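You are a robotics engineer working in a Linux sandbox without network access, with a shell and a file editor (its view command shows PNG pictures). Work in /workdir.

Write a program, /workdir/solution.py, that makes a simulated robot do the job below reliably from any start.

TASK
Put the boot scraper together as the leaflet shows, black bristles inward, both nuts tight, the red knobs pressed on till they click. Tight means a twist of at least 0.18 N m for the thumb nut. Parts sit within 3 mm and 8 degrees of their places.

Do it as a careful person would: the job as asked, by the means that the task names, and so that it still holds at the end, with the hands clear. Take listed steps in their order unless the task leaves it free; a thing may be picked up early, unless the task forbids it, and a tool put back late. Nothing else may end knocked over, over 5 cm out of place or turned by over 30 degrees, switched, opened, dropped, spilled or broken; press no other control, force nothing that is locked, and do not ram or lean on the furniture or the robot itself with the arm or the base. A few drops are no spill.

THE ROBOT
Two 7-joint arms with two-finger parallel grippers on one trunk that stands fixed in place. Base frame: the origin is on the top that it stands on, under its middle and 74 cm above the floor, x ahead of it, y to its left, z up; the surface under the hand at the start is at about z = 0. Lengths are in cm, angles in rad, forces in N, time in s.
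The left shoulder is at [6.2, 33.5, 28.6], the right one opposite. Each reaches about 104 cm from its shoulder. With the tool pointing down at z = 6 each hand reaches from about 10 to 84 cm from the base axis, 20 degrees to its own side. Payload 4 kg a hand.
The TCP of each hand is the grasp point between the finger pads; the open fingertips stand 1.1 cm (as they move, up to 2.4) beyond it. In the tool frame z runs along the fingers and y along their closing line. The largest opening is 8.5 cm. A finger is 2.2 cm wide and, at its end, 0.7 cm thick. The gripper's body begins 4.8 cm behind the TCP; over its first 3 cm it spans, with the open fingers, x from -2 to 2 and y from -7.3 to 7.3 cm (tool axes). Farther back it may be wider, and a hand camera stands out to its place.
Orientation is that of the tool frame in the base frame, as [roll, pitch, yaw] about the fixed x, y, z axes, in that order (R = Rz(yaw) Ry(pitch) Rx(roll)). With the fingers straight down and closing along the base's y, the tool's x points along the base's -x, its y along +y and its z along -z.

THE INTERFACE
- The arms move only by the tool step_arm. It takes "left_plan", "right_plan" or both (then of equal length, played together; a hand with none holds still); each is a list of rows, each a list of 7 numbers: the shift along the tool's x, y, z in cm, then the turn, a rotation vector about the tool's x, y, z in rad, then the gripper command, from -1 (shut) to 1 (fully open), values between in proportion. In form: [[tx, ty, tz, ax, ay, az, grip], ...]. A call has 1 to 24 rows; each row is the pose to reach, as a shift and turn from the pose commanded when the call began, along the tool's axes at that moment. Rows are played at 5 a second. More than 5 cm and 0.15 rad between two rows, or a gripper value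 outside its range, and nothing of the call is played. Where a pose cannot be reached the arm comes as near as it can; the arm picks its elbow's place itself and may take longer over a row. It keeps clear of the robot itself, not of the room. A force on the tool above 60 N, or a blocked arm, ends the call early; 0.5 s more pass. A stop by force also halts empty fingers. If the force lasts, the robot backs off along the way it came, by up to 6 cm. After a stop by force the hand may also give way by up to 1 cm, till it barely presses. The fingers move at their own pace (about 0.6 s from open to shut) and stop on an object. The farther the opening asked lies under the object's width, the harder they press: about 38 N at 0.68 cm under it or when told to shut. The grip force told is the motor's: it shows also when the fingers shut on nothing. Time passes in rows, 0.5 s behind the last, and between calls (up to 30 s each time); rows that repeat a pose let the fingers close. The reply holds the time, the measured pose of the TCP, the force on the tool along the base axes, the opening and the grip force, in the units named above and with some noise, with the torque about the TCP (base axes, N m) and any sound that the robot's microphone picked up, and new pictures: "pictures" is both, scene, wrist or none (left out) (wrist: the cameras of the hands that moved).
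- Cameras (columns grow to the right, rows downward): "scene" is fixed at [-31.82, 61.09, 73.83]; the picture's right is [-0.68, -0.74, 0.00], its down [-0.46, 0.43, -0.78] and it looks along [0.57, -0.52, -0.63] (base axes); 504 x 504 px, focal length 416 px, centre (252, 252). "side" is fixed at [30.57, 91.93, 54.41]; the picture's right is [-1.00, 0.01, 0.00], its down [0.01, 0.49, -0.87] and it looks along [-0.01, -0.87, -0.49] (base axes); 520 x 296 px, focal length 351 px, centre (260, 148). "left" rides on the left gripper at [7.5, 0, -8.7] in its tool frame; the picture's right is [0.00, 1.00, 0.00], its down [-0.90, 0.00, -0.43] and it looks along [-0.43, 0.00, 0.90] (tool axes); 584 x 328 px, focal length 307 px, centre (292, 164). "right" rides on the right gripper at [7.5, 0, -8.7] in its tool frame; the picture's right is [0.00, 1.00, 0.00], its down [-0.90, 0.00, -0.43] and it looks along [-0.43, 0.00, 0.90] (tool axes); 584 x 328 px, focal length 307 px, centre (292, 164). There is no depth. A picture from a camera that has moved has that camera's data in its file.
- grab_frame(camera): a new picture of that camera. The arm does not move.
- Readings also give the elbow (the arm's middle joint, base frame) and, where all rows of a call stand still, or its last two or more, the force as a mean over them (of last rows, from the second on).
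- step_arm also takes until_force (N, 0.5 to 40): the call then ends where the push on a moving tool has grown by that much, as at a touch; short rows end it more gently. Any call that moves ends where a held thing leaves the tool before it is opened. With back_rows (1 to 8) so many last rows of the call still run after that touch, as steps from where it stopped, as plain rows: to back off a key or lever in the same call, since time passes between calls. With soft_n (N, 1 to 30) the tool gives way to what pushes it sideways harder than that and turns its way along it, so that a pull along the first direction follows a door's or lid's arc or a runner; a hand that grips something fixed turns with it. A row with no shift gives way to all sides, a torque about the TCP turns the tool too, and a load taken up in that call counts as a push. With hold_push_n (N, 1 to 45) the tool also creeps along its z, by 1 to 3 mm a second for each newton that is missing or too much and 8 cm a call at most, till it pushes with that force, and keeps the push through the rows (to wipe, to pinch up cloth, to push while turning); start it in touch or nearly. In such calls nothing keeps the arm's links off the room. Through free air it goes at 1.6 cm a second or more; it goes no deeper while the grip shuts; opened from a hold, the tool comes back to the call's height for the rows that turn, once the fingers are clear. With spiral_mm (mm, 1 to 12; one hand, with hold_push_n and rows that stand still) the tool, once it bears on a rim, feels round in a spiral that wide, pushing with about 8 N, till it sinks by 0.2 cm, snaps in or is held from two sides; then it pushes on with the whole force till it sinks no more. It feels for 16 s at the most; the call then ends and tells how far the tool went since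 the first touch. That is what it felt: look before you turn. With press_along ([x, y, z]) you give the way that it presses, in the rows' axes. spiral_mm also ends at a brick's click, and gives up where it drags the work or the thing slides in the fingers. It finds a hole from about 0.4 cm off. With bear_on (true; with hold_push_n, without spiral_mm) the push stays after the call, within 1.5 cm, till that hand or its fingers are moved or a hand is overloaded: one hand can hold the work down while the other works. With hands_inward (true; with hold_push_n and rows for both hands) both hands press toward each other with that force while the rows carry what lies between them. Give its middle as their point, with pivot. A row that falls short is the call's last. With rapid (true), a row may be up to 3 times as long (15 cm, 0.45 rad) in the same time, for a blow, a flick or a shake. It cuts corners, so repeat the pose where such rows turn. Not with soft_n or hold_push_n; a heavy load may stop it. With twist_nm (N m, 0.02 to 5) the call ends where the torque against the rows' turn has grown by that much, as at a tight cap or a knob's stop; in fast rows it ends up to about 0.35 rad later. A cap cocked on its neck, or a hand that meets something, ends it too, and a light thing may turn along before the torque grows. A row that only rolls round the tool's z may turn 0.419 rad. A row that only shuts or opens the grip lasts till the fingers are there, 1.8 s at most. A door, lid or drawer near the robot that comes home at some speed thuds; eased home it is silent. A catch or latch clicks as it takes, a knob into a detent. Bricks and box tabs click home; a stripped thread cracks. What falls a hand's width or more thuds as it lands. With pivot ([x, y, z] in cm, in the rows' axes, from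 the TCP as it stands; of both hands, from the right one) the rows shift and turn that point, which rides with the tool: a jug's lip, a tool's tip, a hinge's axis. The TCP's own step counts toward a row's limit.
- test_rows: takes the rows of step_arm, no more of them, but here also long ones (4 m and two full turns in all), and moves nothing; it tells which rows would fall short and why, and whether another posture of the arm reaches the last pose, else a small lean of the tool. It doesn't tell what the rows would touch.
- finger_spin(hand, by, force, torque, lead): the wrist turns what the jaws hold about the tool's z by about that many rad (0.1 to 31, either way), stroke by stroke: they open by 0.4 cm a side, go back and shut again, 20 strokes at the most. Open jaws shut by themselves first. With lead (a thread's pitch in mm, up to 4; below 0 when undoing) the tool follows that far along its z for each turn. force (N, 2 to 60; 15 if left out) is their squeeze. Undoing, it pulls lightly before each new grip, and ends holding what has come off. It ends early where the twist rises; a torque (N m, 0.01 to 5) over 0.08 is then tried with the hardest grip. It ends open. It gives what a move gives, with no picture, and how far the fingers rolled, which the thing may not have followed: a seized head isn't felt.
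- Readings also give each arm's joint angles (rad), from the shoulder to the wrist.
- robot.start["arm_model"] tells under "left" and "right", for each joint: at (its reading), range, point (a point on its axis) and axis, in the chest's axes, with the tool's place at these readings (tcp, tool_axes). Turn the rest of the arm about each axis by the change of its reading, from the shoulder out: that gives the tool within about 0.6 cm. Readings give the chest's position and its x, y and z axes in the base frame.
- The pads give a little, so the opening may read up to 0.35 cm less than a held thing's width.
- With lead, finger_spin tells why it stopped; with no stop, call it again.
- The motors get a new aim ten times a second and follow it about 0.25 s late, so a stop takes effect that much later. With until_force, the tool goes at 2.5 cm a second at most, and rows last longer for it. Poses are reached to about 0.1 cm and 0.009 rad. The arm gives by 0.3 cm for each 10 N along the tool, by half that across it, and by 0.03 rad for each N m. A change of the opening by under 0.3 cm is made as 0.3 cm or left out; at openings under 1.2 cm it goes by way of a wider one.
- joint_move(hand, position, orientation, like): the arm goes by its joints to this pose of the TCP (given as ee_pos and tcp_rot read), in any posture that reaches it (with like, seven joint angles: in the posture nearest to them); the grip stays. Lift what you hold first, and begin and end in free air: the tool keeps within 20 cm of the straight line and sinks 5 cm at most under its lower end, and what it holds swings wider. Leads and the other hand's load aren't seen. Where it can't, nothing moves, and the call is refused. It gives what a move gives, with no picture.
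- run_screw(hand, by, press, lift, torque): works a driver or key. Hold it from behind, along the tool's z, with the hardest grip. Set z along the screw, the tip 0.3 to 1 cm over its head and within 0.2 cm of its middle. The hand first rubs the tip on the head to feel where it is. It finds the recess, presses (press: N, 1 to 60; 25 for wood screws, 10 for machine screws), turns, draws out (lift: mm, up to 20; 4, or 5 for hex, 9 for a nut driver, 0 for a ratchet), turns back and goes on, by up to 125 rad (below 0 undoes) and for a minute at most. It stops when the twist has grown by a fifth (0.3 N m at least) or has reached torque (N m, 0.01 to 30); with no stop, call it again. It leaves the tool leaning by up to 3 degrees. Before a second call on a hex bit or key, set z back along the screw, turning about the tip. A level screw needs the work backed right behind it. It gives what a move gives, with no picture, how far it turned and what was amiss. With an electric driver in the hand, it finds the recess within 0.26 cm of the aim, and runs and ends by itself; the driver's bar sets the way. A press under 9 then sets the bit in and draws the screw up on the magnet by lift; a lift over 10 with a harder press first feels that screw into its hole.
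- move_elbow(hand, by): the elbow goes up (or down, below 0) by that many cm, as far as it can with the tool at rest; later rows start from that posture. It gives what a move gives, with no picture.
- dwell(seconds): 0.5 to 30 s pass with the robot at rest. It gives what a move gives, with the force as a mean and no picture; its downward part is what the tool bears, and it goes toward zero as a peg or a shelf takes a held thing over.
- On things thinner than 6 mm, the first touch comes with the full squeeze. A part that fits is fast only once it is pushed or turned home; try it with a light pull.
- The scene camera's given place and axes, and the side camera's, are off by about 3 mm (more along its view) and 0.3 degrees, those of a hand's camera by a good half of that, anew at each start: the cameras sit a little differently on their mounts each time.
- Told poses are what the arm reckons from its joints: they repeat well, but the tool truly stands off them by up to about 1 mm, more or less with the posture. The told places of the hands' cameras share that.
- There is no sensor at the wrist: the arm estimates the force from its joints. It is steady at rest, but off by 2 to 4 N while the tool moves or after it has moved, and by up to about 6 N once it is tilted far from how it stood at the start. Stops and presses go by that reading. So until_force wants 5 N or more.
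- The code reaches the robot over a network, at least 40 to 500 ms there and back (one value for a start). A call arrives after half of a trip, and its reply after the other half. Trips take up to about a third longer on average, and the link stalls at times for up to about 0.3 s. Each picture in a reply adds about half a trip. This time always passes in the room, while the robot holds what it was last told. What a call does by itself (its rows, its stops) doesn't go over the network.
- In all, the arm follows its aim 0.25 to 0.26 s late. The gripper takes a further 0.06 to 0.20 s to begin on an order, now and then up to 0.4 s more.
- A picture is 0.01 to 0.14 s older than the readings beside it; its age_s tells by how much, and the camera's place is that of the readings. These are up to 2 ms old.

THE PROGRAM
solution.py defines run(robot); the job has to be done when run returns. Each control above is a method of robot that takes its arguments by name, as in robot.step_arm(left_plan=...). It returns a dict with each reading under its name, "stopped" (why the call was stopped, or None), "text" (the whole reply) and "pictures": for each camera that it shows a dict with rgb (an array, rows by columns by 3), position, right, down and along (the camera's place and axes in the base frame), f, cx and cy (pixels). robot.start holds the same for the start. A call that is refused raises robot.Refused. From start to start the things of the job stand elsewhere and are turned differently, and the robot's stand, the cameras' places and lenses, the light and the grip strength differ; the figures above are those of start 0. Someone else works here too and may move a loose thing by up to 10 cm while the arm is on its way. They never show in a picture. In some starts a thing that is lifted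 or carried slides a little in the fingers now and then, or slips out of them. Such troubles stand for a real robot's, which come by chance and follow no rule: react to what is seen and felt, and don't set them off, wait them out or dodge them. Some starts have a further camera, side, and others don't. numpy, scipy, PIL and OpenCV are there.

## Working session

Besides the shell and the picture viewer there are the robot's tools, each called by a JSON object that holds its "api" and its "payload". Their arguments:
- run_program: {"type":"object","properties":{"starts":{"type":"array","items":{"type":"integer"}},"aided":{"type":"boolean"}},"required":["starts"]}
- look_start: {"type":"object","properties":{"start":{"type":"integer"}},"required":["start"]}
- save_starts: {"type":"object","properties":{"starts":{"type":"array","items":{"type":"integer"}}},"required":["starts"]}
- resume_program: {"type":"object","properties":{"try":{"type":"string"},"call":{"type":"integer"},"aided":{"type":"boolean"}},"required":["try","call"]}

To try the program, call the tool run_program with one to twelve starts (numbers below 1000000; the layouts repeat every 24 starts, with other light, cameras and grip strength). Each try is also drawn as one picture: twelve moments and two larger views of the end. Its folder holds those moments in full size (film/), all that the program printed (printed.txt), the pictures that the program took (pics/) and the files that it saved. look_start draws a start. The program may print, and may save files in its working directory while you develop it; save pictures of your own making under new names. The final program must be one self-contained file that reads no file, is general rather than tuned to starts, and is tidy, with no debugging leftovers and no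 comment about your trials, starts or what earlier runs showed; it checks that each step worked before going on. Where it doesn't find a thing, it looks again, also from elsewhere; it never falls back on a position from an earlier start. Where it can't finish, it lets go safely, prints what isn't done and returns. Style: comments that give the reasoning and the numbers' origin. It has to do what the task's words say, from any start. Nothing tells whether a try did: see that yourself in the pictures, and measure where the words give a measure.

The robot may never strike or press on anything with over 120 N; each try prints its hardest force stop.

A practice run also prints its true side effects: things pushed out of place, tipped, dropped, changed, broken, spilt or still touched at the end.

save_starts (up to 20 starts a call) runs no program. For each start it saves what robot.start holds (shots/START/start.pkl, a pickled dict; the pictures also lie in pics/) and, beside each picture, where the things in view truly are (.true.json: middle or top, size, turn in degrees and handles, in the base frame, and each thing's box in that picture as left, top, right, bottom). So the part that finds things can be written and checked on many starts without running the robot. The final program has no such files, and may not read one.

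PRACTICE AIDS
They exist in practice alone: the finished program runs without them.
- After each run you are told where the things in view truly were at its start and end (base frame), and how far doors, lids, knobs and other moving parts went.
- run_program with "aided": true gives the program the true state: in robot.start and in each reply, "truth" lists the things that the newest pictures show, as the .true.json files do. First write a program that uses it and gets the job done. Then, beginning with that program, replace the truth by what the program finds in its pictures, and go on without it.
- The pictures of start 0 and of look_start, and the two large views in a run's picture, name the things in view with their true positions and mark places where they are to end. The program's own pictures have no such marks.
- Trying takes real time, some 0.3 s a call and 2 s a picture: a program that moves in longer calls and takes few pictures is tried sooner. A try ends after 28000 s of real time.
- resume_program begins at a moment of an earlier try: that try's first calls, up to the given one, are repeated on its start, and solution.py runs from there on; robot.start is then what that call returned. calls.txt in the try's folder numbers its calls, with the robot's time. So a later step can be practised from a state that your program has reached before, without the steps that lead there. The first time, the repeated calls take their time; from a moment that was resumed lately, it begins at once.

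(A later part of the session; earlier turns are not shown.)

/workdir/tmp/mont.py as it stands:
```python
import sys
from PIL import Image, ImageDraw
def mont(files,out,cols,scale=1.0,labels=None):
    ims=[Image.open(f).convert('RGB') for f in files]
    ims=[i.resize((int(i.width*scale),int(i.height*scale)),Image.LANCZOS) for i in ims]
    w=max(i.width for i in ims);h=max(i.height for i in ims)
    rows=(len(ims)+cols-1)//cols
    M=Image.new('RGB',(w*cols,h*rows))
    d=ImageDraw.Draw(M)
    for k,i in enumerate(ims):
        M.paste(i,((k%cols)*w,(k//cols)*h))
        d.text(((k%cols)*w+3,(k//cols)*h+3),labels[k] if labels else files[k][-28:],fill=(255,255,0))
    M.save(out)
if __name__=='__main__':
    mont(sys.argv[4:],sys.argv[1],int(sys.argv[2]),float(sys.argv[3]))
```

View /workdir/tmp/a.png

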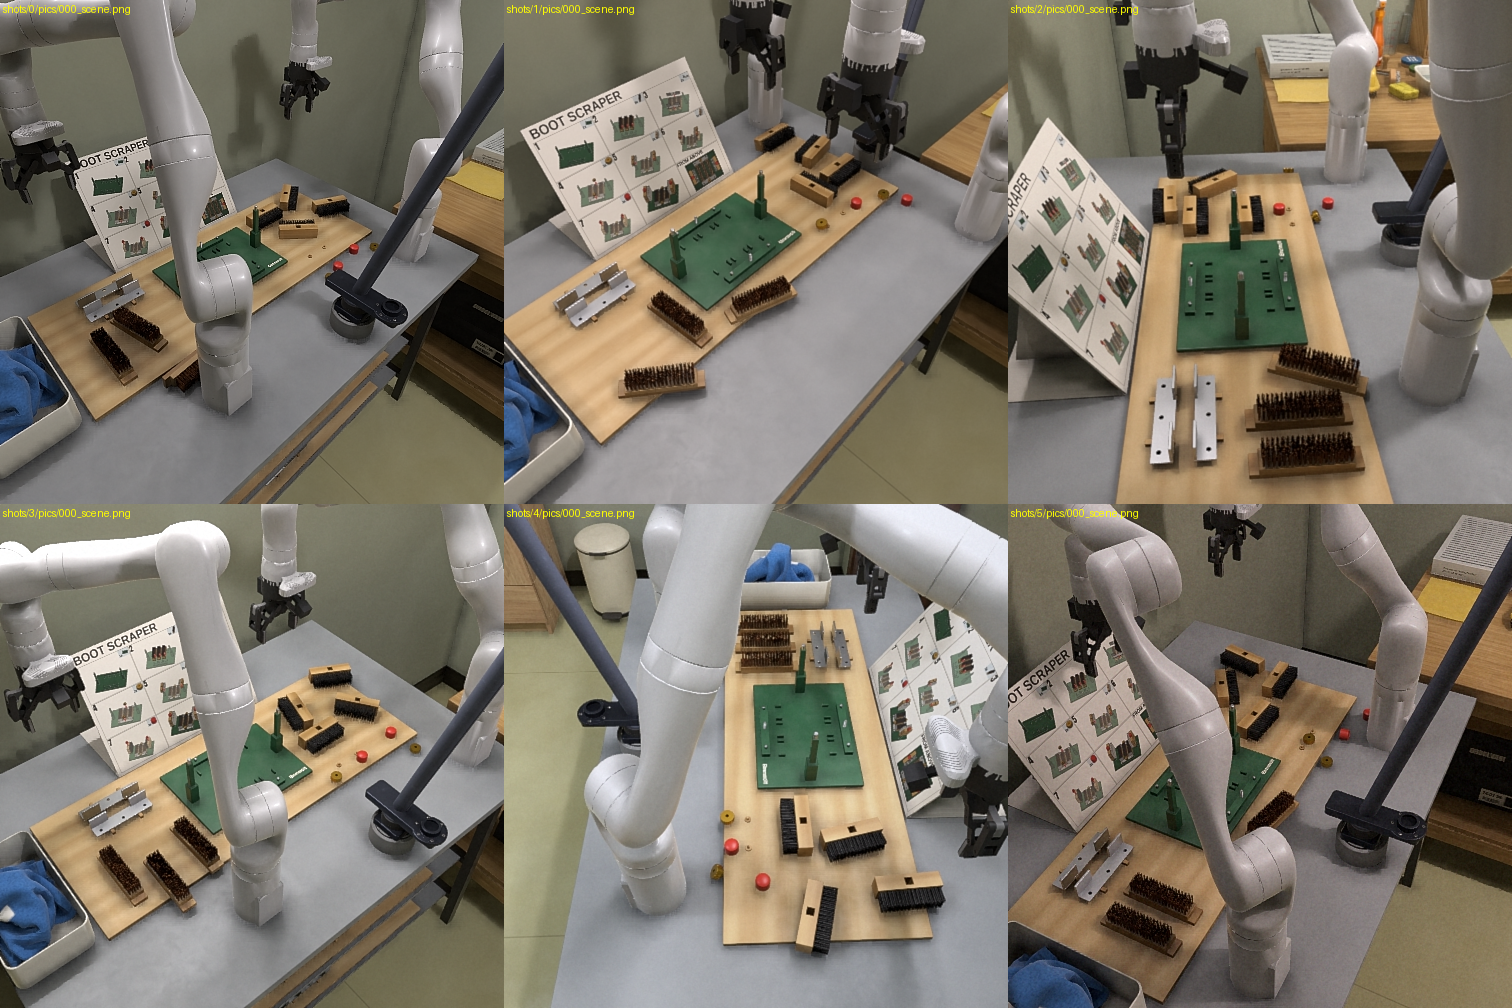

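```bash
cd /workdir; python3 tmp/mont.py tmp/a.png 3 1 shots/{6,7,8,9,10,11,12,13,14}/pics/000_scene.png; python3 tmp/mont.py tmp/b.png 3 1 shots/{15,16,17,18,19,20,21,22,23}/pics/000_scene.png
python3 - <<'E'
import json,pickle,glob,numpy as np
for s in range(24):
    T={}
    for f in glob.glob(f'/workdir/shots/{s}/pics/*.true.json'):
        for t in json.load(open(f))['things']:
            T[(t['name'],tuple(t['centre']))]=t
    d=pickle.load(open(f'/workdir/shots/{s}/start.pkl','rb'))
    P=d['pictures']
    print('==',s,[ (c,P[c]['rgb'].shape[:2],P[c]['f']) for c in P], P['scene']['position'])
    for nm in ['boot scraper base','clamp bar','sole brush','side brush','thumb nut','red knob']:
        print('  ',nm.split()[-1] if nm[0]!='s' else nm.split()[0],' '.join('(%.1f,%.1f,%.1f|%d,%d)'%(*t['centre'],t['yaw'],t['tilt']) for k,t in sorted(T.items()) if k[0]==nm))
E
```

```text
== 0 [('scene', (504, 504), 416.4), ('right', (328, 584), 307.4), ('left', (328, 584), 307.4), ('side', (296, 520), 351.0)] [-31.82  61.09  73.83]
   base 
   bar (40.0,38.0,3.5|-90,0) (45.5,38.0,3.5|90,0)
   sole (13.7,33.9,1.6|-174,92) (27.0,46.0,3.4|-90,0) (29.5,38.4,3.4|104,0)
   side (31.1,-15.2,2.9|-39,0) (32.0,-31.8,2.9|157,0) (41.7,-12.5,2.9|180,0) (44.4,-25.9,2.9|-142,0)
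   nut (12.2,-26.9,0.8|-121,0) (12.5,-7.6,0.8|113,0)
   knob (13.9,-12.6,1.1|131,0) (15.6,-21.9,1.1|-69,0)
== 1 [('scene', (504, 504), 515.0), ('right', (328, 584), 307.4), ('left', (328, 584), 307.4), ('side', (296, 520), 406.6)] [103.05  54.73  82.57]
   base (51.0,-4.0,8.3|180,0)
   bar (78.0,-15.5,3.5|0,0) (78.0,-10.0,3.5|180,0)
   sole (56.7,12.8,3.4|-108,0) (70.7,4.3,3.4|3,0) (81.5,12.3,3.4|51,0)
   side (11.3,-11.1,2.9|-79,0) (13.1,-22.3,2.4|88,15) (13.5,-0.2,2.9|90,0) (23.0,-0.9,2.9|-178,0)
   nut (12.9,12.1,2.0|-171,0) (31.2,7.8,2.1|166,12)
   knob (9.4,16.7,1.1|-131,0) (19.9,9.2,2.3|-7,0)
== 2 [('scene', (504, 504), 551.9), ('right', (328, 584), 307.4), ('left', (328, 584), 307.4), ('side', (296, 520), 406.6)] [36.54 86.63 66.03]
   base (34.0,11.0,8.3|-90,0)
   bar (39.9,38.0,3.5|-90,0) (45.5,38.0,3.5|90,0)
   sole (23.1,31.6,3.4|-113,0) (27.0,39.0,3.4|-90,0) (27.0,46.0,3.4|-90,0)
   side (30.2,-12.5,2.9|-180,0) (38.2,-26.0,2.9|-53,0) (41.7,-12.5,2.9|-180,0) (48.6,-17.4,2.9|4,0)
   nut (16.1,-12.8,1.3|-35,59) (19.3,-34.0,1.1|137,25)
   knob (12.3,-18.5,1.1|-154,0) (23.8,-15.0,2.3|-170,0)
== 3 [('scene', (504, 504), 638.8), ('right', (328, 584), 307.4), ('left', (328, 584), 307.4), ('side', (296, 520), 406.6)] [-46.06  75.27 112.01]
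   base (34.0,16.0,8.3|-90,0)
   bar (39.9,43.0,3.5|-90,0) (45.5,43.0,3.5|90,0)
   sole (19.8,44.3,3.4|89,0) (23.6,34.9,3.4|-88,0) (27.0,51.0,3.4|-90,0)
   side (30.2,-7.5,2.9|-180,0) (32.2,-21.2,2.9|123,0) (40.7,-7.9,2.9|73,0) (45.2,-24.9,2.9|152,0)
   nut (13.9,-23.4,0.8|-10,0) (18.7,-1.3,2.0|143,0)
   knob (19.5,-10.6,2.3|48,0) (20.8,-22.0,2.3|-166,0)
== 4 [('scene', (504, 504), 515.5), ('right', (328, 584), 307.4), ('left', (328, 584), 307.4), ('side', (296, 520), 406.6)] [ 21.43 -71.21  84.69]
   base (34.0,1.0,8.3|-90,0)
   bar (39.9,28.0,3.5|-90,0) (45.5,28.0,3.5|90,0)
   sole (27.0,22.0,3.4|-90,0) (27.0,29.0,3.4|-90,0) (27.0,36.0,3.4|-90,0)
   side (30.2,-22.5,2.9|-180,0) (32.4,-39.7,2.9|-15,0) (40.3,-25.9,2.9|-77,0) (48.1,-36.0,2.9|-87,0)
   nut (16.0,-30.6,1.3|-3,57) (17.7,-20.0,2.0|-113,0)
   knob (18.5,-26.1,2.3|91,0) (23.8,-33.0,2.3|17,0)
== 5 [('scene', (504, 504), 692.4), ('right', (328, 584), 307.4), ('left', (328, 584), 307.4), ('side', (296, 520), 402.6)] [-21.61  86.61 106.22]
   base (34.0,1.0,8.3|-90,0)
   bar (39.9,28.0,3.5|-90,0) (45.5,28.0,3.5|90,0)
   sole (18.0,3.2,3.4|168,0) (27.0,29.0,3.4|-90,0) (27.0,36.0,3.4|-90,0)
   side (33.4,-22.4,2.9|176,0) (35.5,-38.3,2.9|-178,0) (45.9,-30.1,2.9|-147,0) (47.9,-41.4,2.9|79,0)
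   nut (14.9,-18.5,0.8|-46,0) (20.9,-22.5,2.0|84,0)
   knob (12.3,-38.0,1.1|-101,0) (14.6,-28.5,1.3|-80,90)
== 6 [('scene', (504, 504), 514.6), ('right', (328, 584), 307.4), ('left', (328, 584), 307.4), ('side', (296, 520), 398.7)] [-35.16  61.92  75.36]
   base (34.0,11.0,8.3|-90,0)
   bar (39.9,38.0,3.5|-90,0) (45.5,38.0,3.5|90,0)
   sole (13.6,14.9,3.0|-84,6) (27.0,39.0,3.4|-90,0) (27.0,46.0,3.4|-90,0)
   side (30.2,-12.5,2.9|-180,0) (35.2,-32.2,2.9|153,0) (47.7,-33.9,2.7|-58,15) (52.2,-20.8,2.7|-43,13)
   nut (15.1,-31.3,0.8|-56,0) (21.5,-10.0,2.3|-90,0)
   knob (15.8,-23.0,1.6|-42,35) (23.2,-22.8,2.3|26,0)
== 7 [('scene', (504, 504), 508.6), ('right', (328, 584), 307.4), ('left', (328, 584), 307.4), ('side', (296, 520), 406.6)] [ 29.45 -87.18  89.78]
   base (34.0,-19.0,8.3|-90,0)
   bar (40.0,8.0,3.5|-90,0) (45.5,8.0,3.5|90,0)
   sole (15.6,-19.6,3.1|167,17) (27.4,0.2,3.4|86,0) (29.4,6.1,3.4|88,0)
   side (33.9,-58.0,2.9|-13,0) (39.1,-41.3,2.9|72,0) (41.7,-56.5,2.9|180,0) (48.4,-52.3,2.9|-177,0)
   nut (14.8,-35.7,0.8|-124,0) (18.1,-61.7,2.0|-141,0)
   knob (13.0,-60.4,1.1|130,0) (23.6,-58.3,2.3|159,0)
== 8 [('scene', (504, 504), 500.0), ('right', (328, 584), 307.4), ('left', (328, 584), 307.4), ('side', (296, 520), 406.6)] [31.75 90.69 73.31]
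   base (29.0,16.0,8.3|-90,0)
   bar (35.0,43.0,3.5|-90,0) (40.5,43.0,3.5|90,0)
   sole (22.0,37.0,3.4|-90,0) (22.0,44.0,3.4|-90,0) (22.1,49.8,3.4|-90,0)
   side (25.2,-21.5,2.9|180,0) (25.2,-7.5,2.9|180,0) (33.3,-19.4,2.9|20,0) (46.4,-9.4,2.8|93,13)
   nut (12.2,-1.5,2.0|-72,0) (15.6,-6.3,2.0|-113,0)
   knob (7.7,-21.8,1.1|-102,0) (13.8,-25.6,2.3|141,0)
== 9 [('scene', (504, 504), 556.1), ('right', (328, 584), 307.4), ('left', (328, 584), 307.4), ('side', (296, 520), 406.6)] [30.4  86.26 67.09]
   base (34.0,11.0,8.3|-90,0)
   bar (40.0,38.0,3.5|-90,0) (45.5,38.0,3.5|90,0)
   sole (21.6,44.6,3.4|-94,0) (27.0,32.0,3.4|-90,0) (27.0,39.0,3.4|-90,0)
   side (30.2,-26.5,2.9|180,0) (30.2,-12.5,2.9|180,0) (39.7,-28.3,2.9|36,0) (40.6,-14.7,2.9|-170,0)
   nut (12.9,-26.0,0.8|27,0) (18.4,-7.3,2.0|30,0)
   knob (13.6,-11.6,1.1|173,0) (23.6,-15.0,2.3|145,0)
== 10 [('scene', (504, 504), 537.4), ('right', (328, 584), 307.4), ('left', (328, 584), 307.4), ('side', (296, 520), 406.6)] [ 36.4  -84.88  70.92]
   base (34.0,1.0,8.3|-90,0)
   bar (39.9,28.0,3.5|-90,0) (45.5,28.0,3.5|90,0)
   sole (12.9,14.9,2.2|-167,0) (19.8,35.9,3.4|-113,0) (28.6,25.2,3.4|93,0)
   side (32.4,-21.0,2.9|-88,0) (34.3,-32.1,2.9|29,0) (46.3,-40.1,2.9|-82,0) (49.9,-28.7,2.9|-20,0)
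   nut (12.4,-17.3,0.8|159,0) (22.2,-37.6,2.0|-121,0)
   knob (14.9,-25.2,1.1|42,0) (24.5,-29.6,2.3|50,0)
== 11 [('scene', (504, 504), 692.4), ('right', (328, 584), 307.4), ('left', (328, 584), 307.4), ('side', (296, 520), 374.7)] [ -85.1  -121.1   105.78]
   base (29.0,1.0,8.3|-90,0)
   bar (34.9,28.0,3.5|-90,0) (40.5,28.0,3.5|90,0)
   sole (12.4,0.2,3.4|-178,0) (18.6,20.7,3.4|102,0) (22.0,36.0,3.4|-90,0)
   side (25.2,-36.5,2.9|-180,0) (25.2,-22.5,2.9|-180,0) (36.3,-44.0,2.7|41,10) (36.8,-28.9,2.9|-164,0)
   nut (7.6,-18.9,0.8|-145,0) (9.7,-24.6,0.8|-160,0)
   knob (12.7,-40.5,2.3|-122,0) (20.0,-39.4,2.3|-177,0)
== 12 [('scene', (504, 504), 666.1), ('right', (328, 584), 307.4), ('left', (328, 584), 307.4), ('side', (296, 520), 380.6)] [-16.54  88.05 113.79]
   base (34.0,1.0,8.3|-90,0)
   bar (40.0,28.0,3.5|-90,0) (45.5,28.0,3.5|90,0)
   sole (14.4,-2.1,3.1|59,7) (18.4,22.8,3.4|81,0) (25.2,36.8,3.4|115,0)
   side (30.2,-36.5,2.9|-180,0) (33.0,-25.6,2.9|89,0) (37.9,-36.4,2.9|170,0) (50.1,-39.4,2.9|-161,0)
   nut (17.9,-18.5,2.0|103,0) (19.2,-42.8,2.0|32,0)
   knob (15.2,-23.9,1.1|63,0) (20.2,-33.8,2.3|6,0)
== 13 [('scene', (504, 504), 565.5), ('right', (328, 584), 307.4), ('left', (328, 584), 307.4), ('side', (296, 520), 405.8)] [-11.    58.27  98.78]
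   base (34.0,11.0,8.3|-90,0)
   bar (39.9,38.0,3.5|-90,0) (45.5,38.0,3.5|90,0)
   sole (12.8,17.6,2.2|20,0) (25.4,32.6,3.4|-106,0) (27.0,46.0,3.4|-90,0)
   side (33.6,-30.3,2.9|67,0) (37.6,-12.1,2.9|-135,0) (48.1,-34.0,2.5|98,15) (49.0,-17.7,2.9|-8,0)
   nut (16.0,-22.1,1.1|63,24) (21.7,-6.7,2.0|-130,0)
   knob (17.6,-31.9,2.3|177,0) (25.5,-20.0,2.3|176,0)
== 14 [('scene', (504, 504), 521.0), ('right', (328, 584), 307.4), ('left', (328, 584), 307.4), ('side', (296, 520), 406.6)] [24.77 73.83 77.61]
   base (34.0,1.0,8.3|-90,0)
   bar (39.9,28.0,3.5|-90,0) (45.5,28.0,3.5|90,0)
   sole (13.7,13.0,2.9|33,8) (26.5,30.9,3.4|88,0) (27.0,36.0,3.4|-90,0)
   side (31.5,-25.7,2.9|-104,0) (33.5,-39.5,2.9|-99,0) (46.4,-44.2,2.7|-38,12) (51.5,-30.1,2.8|-86,12)
   nut (14.9,-34.5,0.8|-100,0) (30.0,-17.8,2.0|-176,0)
   knob (12.1,-22.4,1.1|-150,180) (17.9,-39.5,2.3|-34,0)
== 15 [('scene', (504, 504), 692.4), ('right', (328, 584), 307.4), ('left', (328, 584), 307.4), ('side', (296, 520), 406.6)] [  55.4  -104.71   91.4 ]
   base (34.0,11.0,8.3|-90,0)
   bar (39.9,38.0,3.5|-90,0) (45.5,38.0,3.5|90,0)
   sole (20.2,45.5,3.4|74,0) (24.1,31.9,3.4|-107,0) (27.0,39.0,3.4|-90,0)
   side (30.2,-12.5,2.9|-180,0) (31.4,-31.8,2.9|107,0) (43.2,-12.8,2.9|-174,0) (50.0,-30.7,2.9|-31,0)
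   nut (12.0,-14.0,0.8|-71,0) (12.2,-7.0,0.8|169,0)
   knob (13.0,-27.2,1.1|110,0) (19.6,-18.7,2.3|-46,0)
== 16 [('scene', (504, 504), 561.5), ('right', (328, 584), 307.4), ('left', (328, 584), 307.4), ('side', (296, 520), 406.6)] [41.97 75.39 76.49]
   base (34.0,1.0,8.3|-90,0)
   bar (39.9,28.0,3.5|-90,0) (45.5,28.0,3.5|90,0)
   sole (13.8,5.1,2.9|152,9) (18.2,19.4,3.4|83,0) (21.8,35.1,3.4|-64,0)
   side (30.2,-36.5,2.9|-180,0) (30.9,-21.1,2.9|11,0) (41.7,-22.5,2.9|-180,0) (49.1,-36.5,2.9|124,0)
   nut (15.0,-42.8,0.8|85,0) (18.2,-16.4,2.0|-37,0)
   knob (18.2,-27.2,2.3|165,0) (21.4,-35.5,2.3|-17,0)
== 17 [('scene', (504, 504), 683.9), ('right', (328, 584), 307.4), ('left', (328, 584), 307.4), ('side', (296, 520), 406.6)] [-22.87  81.24 125.24]
   base (34.0,11.0,8.3|-90,0)
   bar (39.9,38.0,3.5|-90,0) (45.5,38.0,3.5|90,0)
   sole (12.4,19.8,3.0|-103,6) (23.4,46.8,3.4|66,0) (25.5,33.6,3.4|85,0)
   side (30.2,-12.5,2.9|-180,0) (39.5,-31.2,2.9|149,0) (40.3,-14.8,2.9|-103,0) (50.5,-30.6,2.9|-173,0)
   nut (14.1,-7.4,0.8|89,0) (24.1,-16.8,2.0|86,0)
   knob (13.0,-28.1,1.1|-3,0) (19.3,-28.1,2.3|-85,0)
== 18 [('scene', (504, 504), 489.7), ('right', (328, 584), 307.4), ('left', (328, 584), 307.4), ('side', (296, 520), 406.6)] [-13.11 -32.02  96.02]
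   base (29.0,16.0,8.3|-90,0)
   bar (35.0,43.0,3.5|-90,0) (40.5,43.0,3.5|90,0)
   sole (15.4,43.2,3.4|81,0) (17.0,51.6,3.4|-108,0) (22.0,37.0,3.4|-90,0)
   side (26.5,-29.4,2.6|-122,13) (28.2,-15.2,2.9|-18,0) (36.7,-7.5,2.9|-180,0) (45.5,-22.4,2.9|-152,0)
   nut (11.0,-6.6,1.2|90,55) (20.8,-14.7,2.0|74,0)
   knob (12.7,-18.0,2.3|-150,0) (14.4,-11.8,2.3|-112,0)
== 19 [('scene', (504, 504), 526.4), ('right', (328, 584), 307.4), ('left', (328, 584), 307.4), ('side', (296, 520), 406.6)] [ 58.46 -63.05  71.68]
   base (34.0,11.0,8.3|-90,0)
   bar (39.9,38.0,3.5|-90,0) (45.5,38.0,3.5|90,0)
   sole (22.4,45.2,3.4|-95,0) (27.0,32.0,3.4|-90,0) (27.0,39.0,3.4|-90,0)
   side (31.0,-21.3,2.9|3,0) (41.7,-26.5,2.9|-180,0) (41.7,-12.5,2.9|-180,0) (52.4,-21.0,2.5|-5,21)
   nut (12.6,-6.1,0.8|176,0) (17.5,-21.6,2.0|-22,0)
   knob (14.5,-31.4,1.1|64,0) (24.8,-27.4,2.3|83,0)
== 20 [('scene', (504, 504), 692.4), ('right', (328, 584), 307.4), ('left', (328, 584), 307.4), ('side', (296, 520), 380.0)] [ 20.36 105.21  99.92]
   base (34.0,11.0,8.3|-90,0)
   bar (39.9,38.0,3.5|-90,0) (45.5,38.0,3.5|90,0)
   sole (19.9,15.5,3.4|2,0) (27.0,39.0,3.4|-90,0) (27.0,46.0,3.4|-90,0)
   side (30.2,-26.5,2.9|-180,0) (30.2,-12.5,2.9|-180,0) (38.6,-31.0,2.9|166,0) (49.8,-22.7,2.9|-46,0)
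   nut (22.8,-8.8,2.0|-52,0) (23.5,-14.3,2.0|-81,0)
   knob (17.2,-12.9,2.3|-113,0) (18.7,-29.7,2.3|158,0)
== 21 [('scene', (504, 504), 692.4), ('right', (328, 584), 307.4), ('left', (328, 584), 307.4), ('side', (296, 520), 406.6)] [ -43.3  -107.44  157.96]
   base (34.0,-19.0,8.3|-90,0)
   bar (39.9,8.0,3.5|-90,0) (45.5,8.0,3.5|90,0)
   sole (16.1,2.4,3.3|85,9) (18.7,14.6,3.4|-85,0) (34.5,13.5,3.4|8,0)
   side (30.2,-42.5,2.9|-180,0) (38.5,-60.5,2.9|161,0) (42.5,-48.3,2.9|-91,0) (50.5,-60.0,2.9|-158,0)
   nut (12.6,-48.9,0.8|35,0) (28.7,-53.7,2.0|-77,0)
   knob (15.3,-60.2,1.1|96,0) (23.7,-61.0,2.3|21,0)
== 22 [('scene', (504, 504), 571.5), ('right', (328, 584), 307.4), ('left', (328, 584), 307.4), ('side', (296, 520), 406.6)] [31.47 83.38 73.73]
   base (34.0,1.0,8.3|-90,0)
   bar (40.0,28.0,3.5|-90,0) (45.5,28.0,3.5|90,0)
   sole (13.6,6.3,3.0|111,6) (18.7,23.0,3.4|102,0) (23.4,35.2,3.4|5,0)
   side (30.2,-36.5,2.9|-180,0) (30.2,-22.5,2.9|-180,0) (42.8,-32.4,2.9|-74,0) (46.7,-44.5,2.6|-136,12)
   nut (12.2,-19.9,0.8|166,0) (15.4,-37.9,1.3|-96,90)
   knob (15.4,-29.8,1.3|91,87) (21.5,-32.0,2.3|-90,0)
== 23 [('scene', (504, 504), 692.4), ('right', (328, 584), 307.4), ('left', (328, 584), 307.4), ('side', (296, 520), 367.6)] [-31.11  76.77 113.13]
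   base (34.0,11.0,8.3|-90,0)
   bar (40.0,38.0,3.5|-90,0) (45.5,38.0,3.5|90,0)
   sole (13.5,34.5,1.6|8,90) (27.0,46.0,3.4|-90,0) (29.4,35.6,3.4|103,0)
   side (30.4,-11.2,2.9|-38,0) (31.4,-26.7,2.9|45,0) (43.9,-32.2,2.9|38,0) (49.2,-15.6,2.9|91,0)
   nut (17.4,-14.2,2.0|169,0) (21.5,-10.0,2.3|-90,0)
   knob (13.4,-20.4,1.1|-168,0) (15.6,-29.5,1.6|-132,41)
```

View /workdir/tmp/a.png

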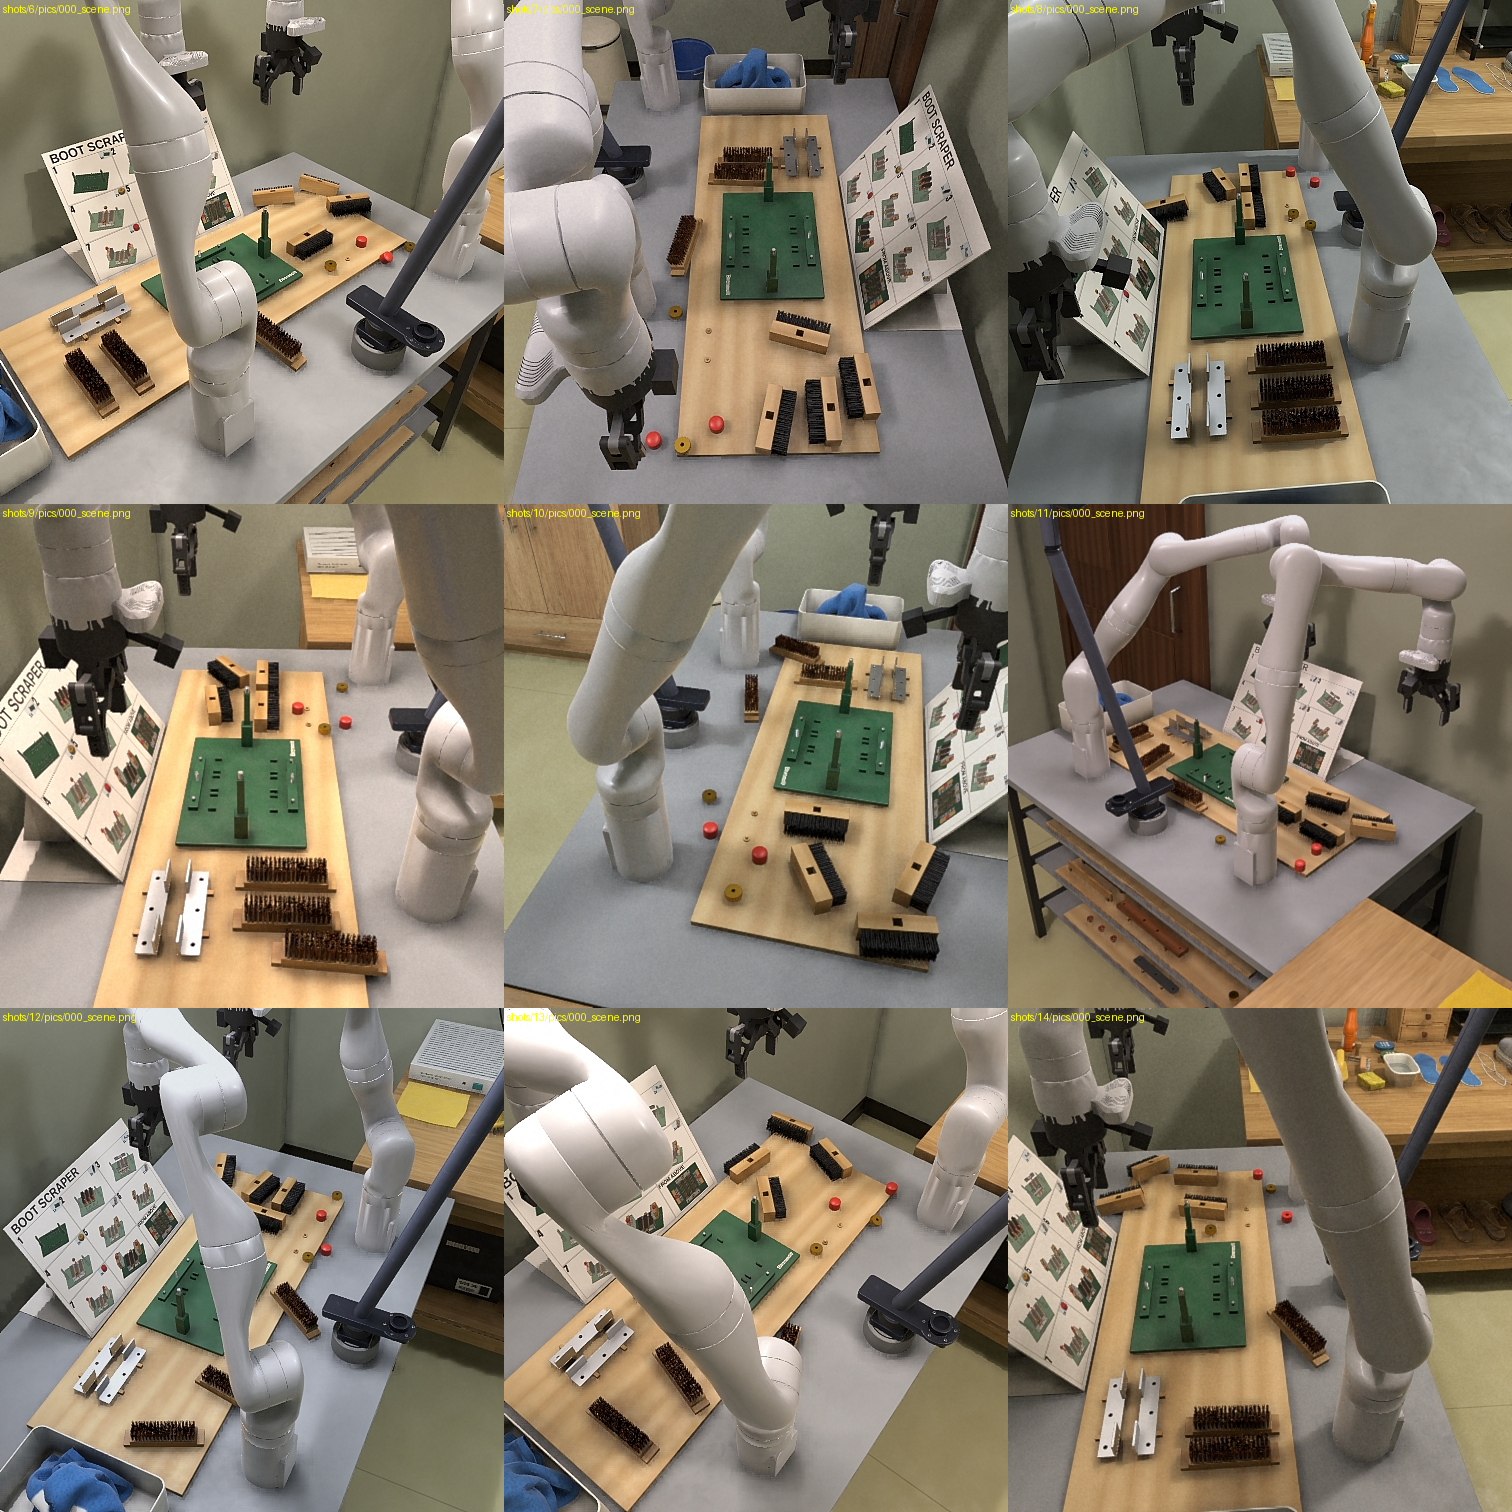

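View /workdir/tmp/b.png

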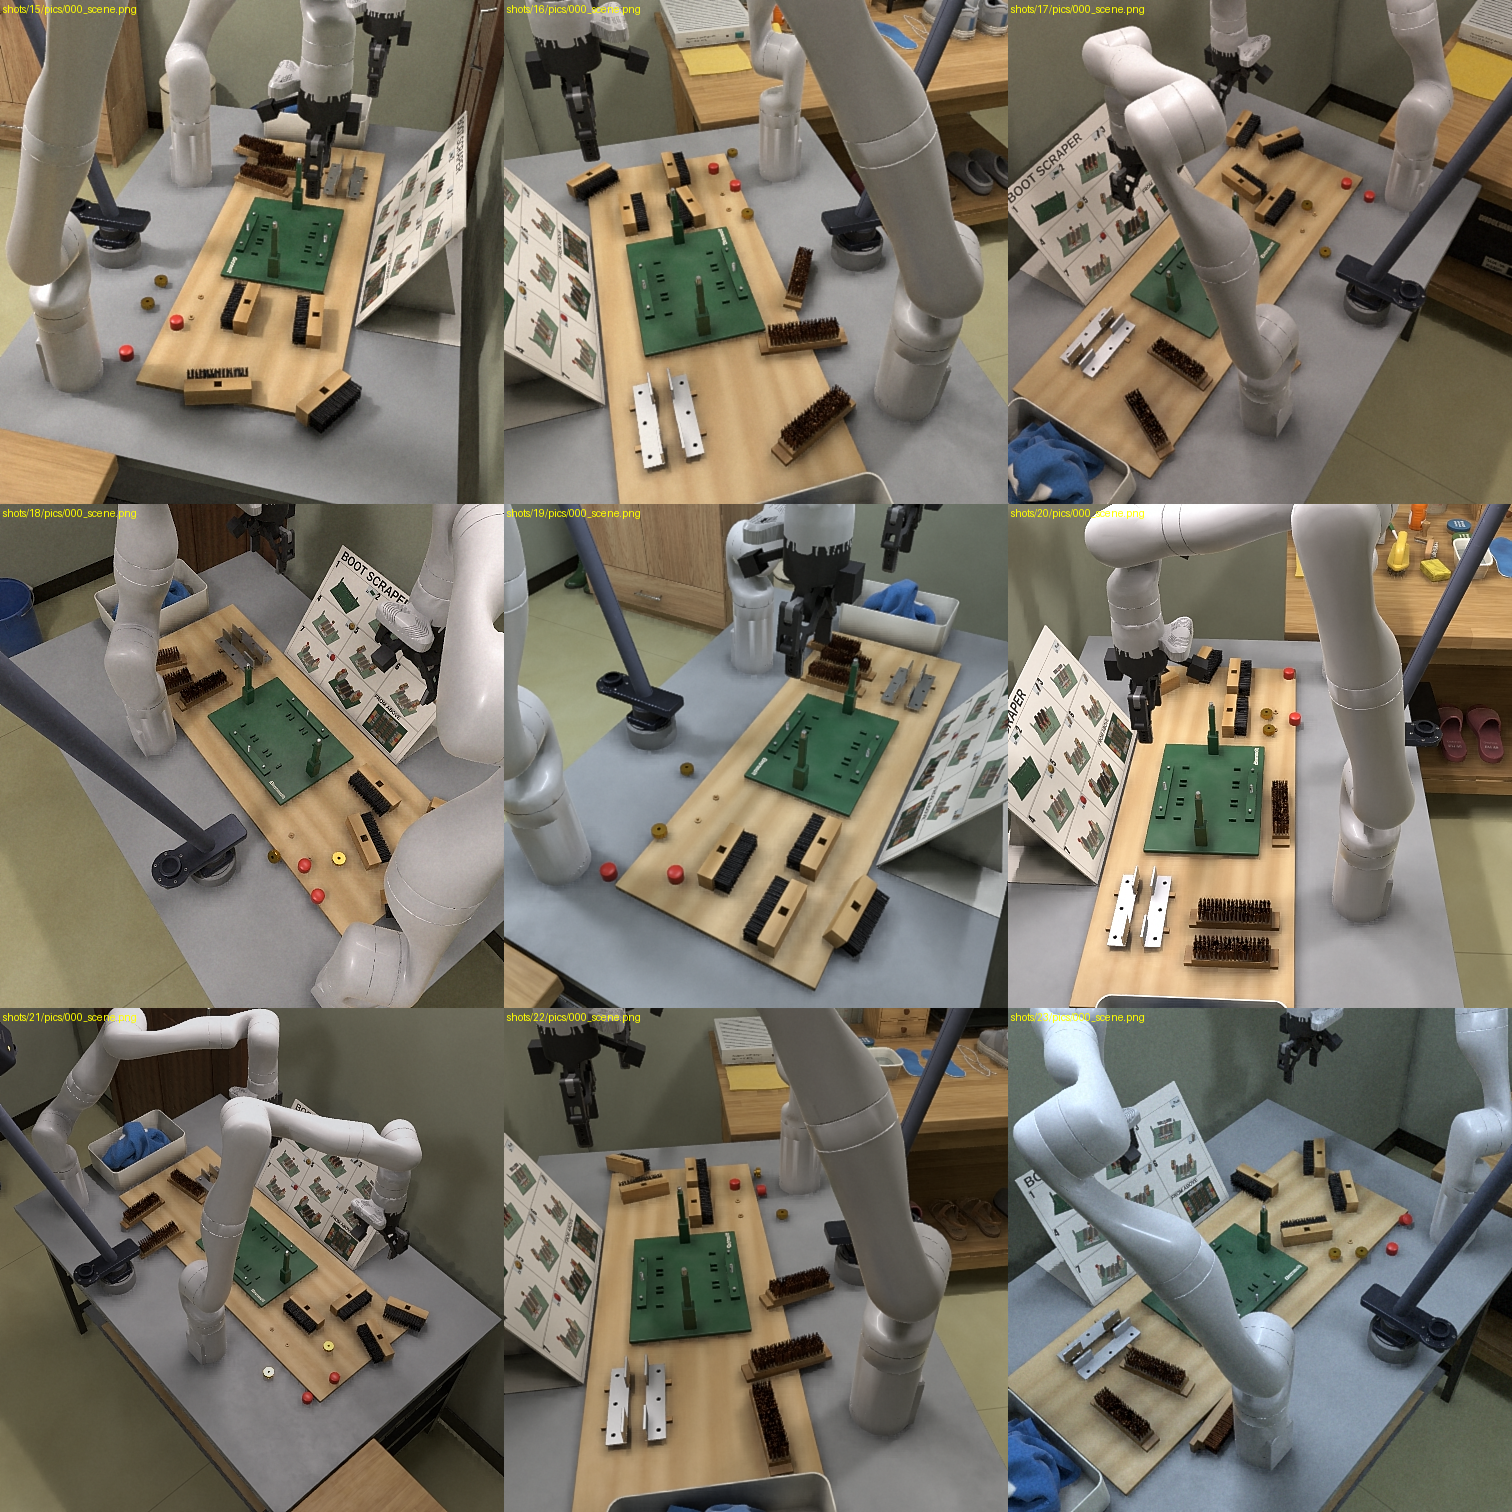

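```bash
cd /workdir; mkdir -p dev; cat > dev/xlib.py <<'E'
import numpy as np, json, pickle, time
from scipy.spatial.transform import Rotation as Rot
from PIL import Image
np.set_printoptions(precision=3,suppress=True,linewidth=200)
def rpy(r): return Rot.from_euler('xyz',r).as_matrix()
def torpy(R): return Rot.from_matrix(R).as_euler('xyz').tolist()
def rv(v): return Rot.from_rotvec(v).as_matrix()
def logR(R): return Rot.from_matrix(R).as_rotvec()
def Rz(a): return rv([0,0,a])
def Ry(a): return rv([0,a,0])
def Rx(a): return rv([a,0,0])
DOWN=np.diag([-1.,1,-1])
D=np.pi/180
CAMP=np.array([7.5,0,-8.7]); CAMR=np.array([[0,1,0],[-0.902,0,-0.432],[-0.432,0,0.902]]).T
class X:
    def __init__(s,robot):
        s.r=robot; s.last=robot.start; s.g={'left':1.,'right':1.}; s.n=0
        for h in s.g: s.g[h]=float(np.clip(s.last[h+'_finger_gap']/8.5*2-1,-1,1))
        s.cmd={h:s.pose(h) for h in s.g}
    def pose(s,h): return np.array(s.last[h+'_ee_pos'],float),rpy(s.last[h+'_tcp_rot'])
    def F(s,h): return np.array(s.last[h+'_ft_force'])
    def show(s,h,tag=''):
        L=s.last
        print(tag,'t=%.1f'%L['time'],h,L[h+'_ee_pos'],L[h+'_tcp_rot'],'F',L[h+'_ft_force'],'M',L[h+'_moment'],'gap',L[h+'_finger_gap'],L[h+'_finger_force'],'stop',L['stopped'])
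    def rows(s,h,p,R,g=None,step=4.0,turn=0.14,frm=None):
        p0,R0=frm or s.pose(h)
        d=R0.T@(np.array(p,float)-p0); w=logR(R0.T@R)
        n=max(1,int(np.ceil(max(np.linalg.norm(d)/step,np.linalg.norm(w)/turn))))
        return d,w,n
    def move(s,h,p,R=None,g=None,step=4.0,turn=0.14,hold=0,**kw):
        if g is not None: s.g[h]=g
        if R is None: R=s.pose(h)[1]
        while True:
            d,w,n=s.rows(h,p,R,g,step,turn)
            m=min(n,24-hold)
            rows=[[*(d*k/n),*(w*k/n),s.g[h]] for k in range(1,m+1)]
            if m==n: rows+=[rows[-1]]*hold
            s.last=s.r.step_arm(**{h+'_plan':[[float(x) for x in r] for r in rows]},**kw)
            if m==n or s.last['stopped']: return s.last
    def grip(s,h,gap,n=4):
        s.g[h]=float(np.clip(gap/8.5*2-1,-1,1))
        s.last=s.r.step_arm(**{h+'_plan':[[0,0,0,0,0,0,s.g[h]]]*n}); return s.last
    def jmove(s,h,p,R,**kw):
        s.last=s.r.joint_move(hand=h,position=[float(x) for x in p],orientation=torpy(R),**kw); return s.last
    def snap(s,cam,name=None):
        r=s.r.grab_frame(camera=cam); P=r['pictures'][cam]
        s.n+=1; name=name or 'p%03d'%s.n
        pickle.dump({**P,'truth':r.get('truth'),'read':{k:v for k,v in s.last.items() if k not in('pictures','truth')}},open(name+'.pkl','wb'))
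        Image.fromarray(P['rgb']).save(name+'.png')
        return P
    def camto(s,h,target,dist,R,**kw):
        # tool pose R with the hand camera's axis on target
        c=np.array(target,float)-R@CAMR[:,2]*dist
        return s.move(h,c-R@CAMP,R,**kw)
E
cat > dev/e1.py <<'E'
def run(robot):
    x=X(robot)
    h='left'
    print(robot.start.keys())
    # leaflet
    R=Ry(-33*D)@DOWN
    x.move(h,[40,30,32],DOWN)
    x.camto(h,[58,11,13],42,R); x.show(h); print(x.last['text']); x.snap(h,'leaf_all')
    for j,(xx,zz) in enumerate([(62,18.5),(58,12),(54.3,5)]):
        for i,yy in enumerate([24.5,11,-2.5]):
            x.camto(h,[xx+0.5,yy,zz+0.5],19 if j<2 else 21,Ry(-(33 if j<2 else 15)*D)@DOWN); x.show(h); x.snap(h,'leaf_%d%d'%(j,i))
    x.move(h,x.pose(h)[0]+[-5,0,15])
    R=Ry(25.5*D)@DOWN
    x.camto(h,[34,11,2],38,R); x.show(h); x.snap(h,'base_top')
    x.camto(h,[40,11,2],28,DOWN); x.show(h); x.snap(h,'base_obl')
    x.move(h,x.pose(h)[0]+[0,0,10])
    x.camto(h,[42,38,3],30,DOWN); x.show(h); x.snap(h,'bars')
    x.camto(h,[42,38,3],20,DOWN); x.show(h); x.snap(h,'bars2')
E
cat dev/xlib.py dev/e1.py > solution.py
```

```text
(no output)
```

{"api": "run_program", "payload": {"starts": [2], "aided": true}}

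```text
start 2: the program ran to its end; ended at 38 s after 31 calls; force stops 0; side effects: none; picture: runs/003_start2/film.png
truly, at the start (base frame, cm): sole brush middle [23.1, 31.6, 3.4], turned -113.0 degrees; sole brush middle [27.0, 39.0, 3.4], turned -90.0 degrees; sole brush middle [27.0, 46.0, 3.4], turned -90.0 degrees; clamp bar middle [39.9, 38.0, 3.5], turned -90.0 degrees; clamp bar middle [45.5, 38.0, 3.5], turned 90.0 degrees; side brush middle [30.2, -12.5, 2.9], turned -180.0 degrees; side brush middle [38.2, -26.0, 2.9], turned -53.0 degrees; side brush middle [41.7, -12.5, 2.9], turned -180.0 degrees; side brush middle [48.6, -17.4, 2.9], turned 4.0 degrees; thumb nut middle [19.3, -34.0, 1.1], turned 137.0 degrees; red knob middle [12.3, -18.5, 1.1], turned -154.0 degrees; thumb nut middle [16.1, -12.8, 1.3], turned -35.0 degrees; red knob middle [23.8, -15.0, 2.3], turned -170.0 degrees; boot scraper leaflet middle [61.3, 11.0, 13.3], turned -90.0 degrees; boot scraper base middle [34.0, 11.0, 8.3], turned -90.0 degrees; boot scraper board middle [34.0, 11.0, 1.0], turned -90.0 degrees
truly, at the end (base frame, cm): sole brush middle [23.1, 31.6, 3.4], turned -113.0 degrees; sole brush middle [27.0, 39.0, 3.4], turned -90.0 degrees; sole brush middle [27.0, 46.0, 3.4], turned -90.0 degrees; clamp bar middle [39.9, 38.0, 3.5], turned -90.0 degrees; clamp bar middle [45.5, 38.0, 3.5], turned 90.0 degrees; side brush middle [30.2, -12.5, 2.9], turned -180.0 degrees; side brush middle [38.2, -26.0, 2.9], turned -53.0 degrees; side brush middle [41.7, -12.5, 2.9], turned -180.0 degrees; side brush middle [48.6, -17.4, 2.9], turned 4.0 degrees; thumb nut middle [19.3, -34.0, 1.1], turned 137.0 degrees; red knob middle [12.3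, -18.5, 1.1], turned -154.0 degrees; thumb nut middle [16.1, -12.8, 1.3], turned -35.0 degrees; red knob middle [23.8, -15.0, 2.3], turned -170.0 degrees; boot scraper base middle [34.0, 11.0, 8.3], turned -90.0 degrees; blue football shirt middle [31.6, 65.0, 4.2], its own corners (two of the hem, then the upper outer ends) [[25.2, 65.7, 0.6], [33.1, 67.4, 0.5], [34.4, 57.6, 3.0], [26.0, 70.1, 0.5]], the middle of its top edge [40.8, 59.0, 0.6], 15% lying open; small laundry basket middle [31.5, 64.5, 4.3], turned -90.0 degrees
st position', 'chest axes', 'truth', 'pictures', 'arm_model'])
 t=4.4 left [33.12, 11.09, 31.67] [-3.138, 0.576, 3.138] F [0.7, -0.4, 0.3] M [0.12, 0.2, 0.11] gap 8.52 0.1 stop None
time: 4.4
left_ee_pos: [33.12, 11.09, 31.67]
left_tcp_rot: [-3.138, 0.576, 3.138]
left_ft_force: [0.7, -0.4, 0.3]
left_moment: [0.12, 0.2, 0.11]
left_finger_gap: 8.52
left_finger_force: 0.1
left_joint angles: [-0.33, -0.311, -1.096, 2.075, 0.173, 0.801, 2.246]
left_elbow: [-7.0, 29.5, 68.49]
right_ee_pos: [49.03, -23.45, 30.72]
right_tcp_rot: [-3.142, 0.002, 3.141]
right_ft_force: [-0.1, 0.0, 0.1]
right_moment: [0.0, -0.02, 0.0]
right_finger_gap: 8.52
right_finger_force: 0.0
right_joint angles: [-0.466, 0.555, -1.15, 1.442, 0.506, 1.464, 2.464]
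right_elbow: [25.01, -43.61, 64.61]
left joints allow a turn about the tool's z of: [1.222, -2.443]
chest position: [-0.01, 0.01, 28.6]
chest axes: [[1.0, 0.0, 0.0], [0.0, 1.0, 0.0], [0.0, 0.0, 1.0]]
 t=7.7 left [57.16, 24.55, 25.67] [3.133, 0.571, 3.14] F [-0.3, -2.0, 1.4] M [0.24, 0.24, 0.3] gap 8.52 0.0 stop None
 t=10.0 left [57.37, 11.08, 25.79] [-3.131, 0.578, -3.134] F [-0.4, -1.0, 1.6] M [0.16, 0.29, 0.18] gap 8.52 0.0 stop None
 t=11.8 left [57.21, -2.55, 25.63] [3.138, 0.576, 3.135] F [1.3, -0.2, 2.6] M [0.02, 0.52, 0.06] gap 8.52 0.1 stop None
 t=14.9 left [53.37, 24.47, 19.21] [3.138, 0.579, -3.14] F [-0.9, 1.1, 1.6] M [-0.04, 0.1, 0.02] gap 8.52 0.1 stop None
 t=17.6 left [53.26, 11.1, 19.24] [-3.138, 0.576, -3.14] F [-0.4, 0.0, -0.4] M [0.12, 0.02, 0.06] gap 8.52 0.0 stop None
 t=19.4 left [53.26, -2.54, 19.07] [3.14, 0.571, -3.141] F [-0.8, 0.1, 1.8] M [0.06, 0.28, 0.19] gap 8.52 0.0 stop None
 t=22.3 left [50.7, 24.5, 15.03] [-3.141, 0.265, 3.138] F [-0.4, -1.9, 0.1] M [0.29, 0.05, 0.11] gap 8.52 0.0 stop None
 t=24.6 left [50.73, 11.08, 14.98] [3.14, 0.264, 3.14] F [0.6, -0.5, 1.4] M [0.07, 0.25, 0.09] gap 8.52 0.1 stop None
 t=26.2 left [50.62, -2.54, 15.04] [3.138, 0.26, -3.14] F [0.4, -0.3, 0.1] M [0.04, 0.24, 0.14] gap 8.52 0.0 stop None
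 t=30.3 left [37.01, 11.03, 29.0] [-3.134, -0.442, 3.138] F [1.4, 1.7, -0.5] M [-0.26, 0.23, 0.05] gap 8.52 0.2 stop None
 t=31.9 left [35.29, 11.08, 18.5] [3.135, -0.007, -3.142] F [-0.2, -0.4, 0.5] M [0.15, 0.06, 0.03] gap 8.52 0.2 stop None
 t=36.0 left [36.42, 37.99, 21.39] [3.138, -0.002, -3.14] F [-1.1, -0.8, -0.1] M [0.14, -0.08, 0.13] gap 8.52 0.0 stop None
 t=38.1 left [40.9, 38.07, 12.47] [3.14, 0.0, -3.14] F [-0.7, -0.2, -0.9] M [-0.01, -0.13, 0.06] gap 8.52 0.1 stop None
```

```bash
cd /workdir; ls runs runs/003_start2 runs/003_start2/*/; cat runs/003_start2/calls.txt | head -5; python3 - <<'E'
from PIL import Image
d='/workdir/runs/003_start2/'
M=Image.new('RGB',(584*3,328*3))
for j in range(3):
    for i in range(3):
        M.paste(Image.open(d+f'leaf_{j}{i}.png').rotate(180),(584*i,328*j))
M.save('/workdir/tmp/a.png')
Image.open(d+'leaf_all.png').rotate(180).resize((584*2,328*2),Image.LANCZOS).save('/workdir/tmp/b.png')
E
```

```text
runs:
003_start2

runs/003_start2:
bars.pkl
bars.png
bars2.pkl
bars2.png
base_obl.pkl
base_obl.png
base_top.pkl
base_top.png
calls.txt
film
film.png
leaf_00.pkl
leaf_00.png
leaf_01.pkl
leaf_01.png
leaf_02.pkl
leaf_02.png
leaf_10.pkl
leaf_10.png
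leaf_11.pkl
leaf_11.png
leaf_12.pkl
leaf_12.png
leaf_20.pkl
leaf_20.png
leaf_21.pkl
leaf_21.png
leaf_22.pkl
leaf_22.png
leaf_all.pkl
leaf_all.png
pics
printed.txt
solution.py

runs/003_start2/film/:
00_0s.png
01_8s.png
02_8s.png
03_15s.png
04_15s.png
05_22s.png
06_22s.png
07_29s.png
08_29s.png
09_36s.png
10_36s.png
11_38s.png

runs/003_start2/pics/:
000_left.json
000_left.png
000_right.json
000_right.png
000_scene.json
000_scene.png
000_side.json
000_side.png
003_left.json
003_left.png
006_left.json
006_left.png
008_left.json
008_left.png
010_left.json
010_left.png
013_left.json
013_left.png
015_left.json
015_left.png
017_left.json
017_left.png
020_left.json
020_left.png
022_left.json
022_left.png
024_left.json
024_left.png
028_left.json
028_left.png
030_left.json
030_left.png
034_left.json
034_left.png
036_left.json
036_left.png
1 1.9 s step_arm
2 4.4 s step_arm
3 4.5 s grab_frame
4 7.7 s step_arm
5 7.7 s grab_frame
```

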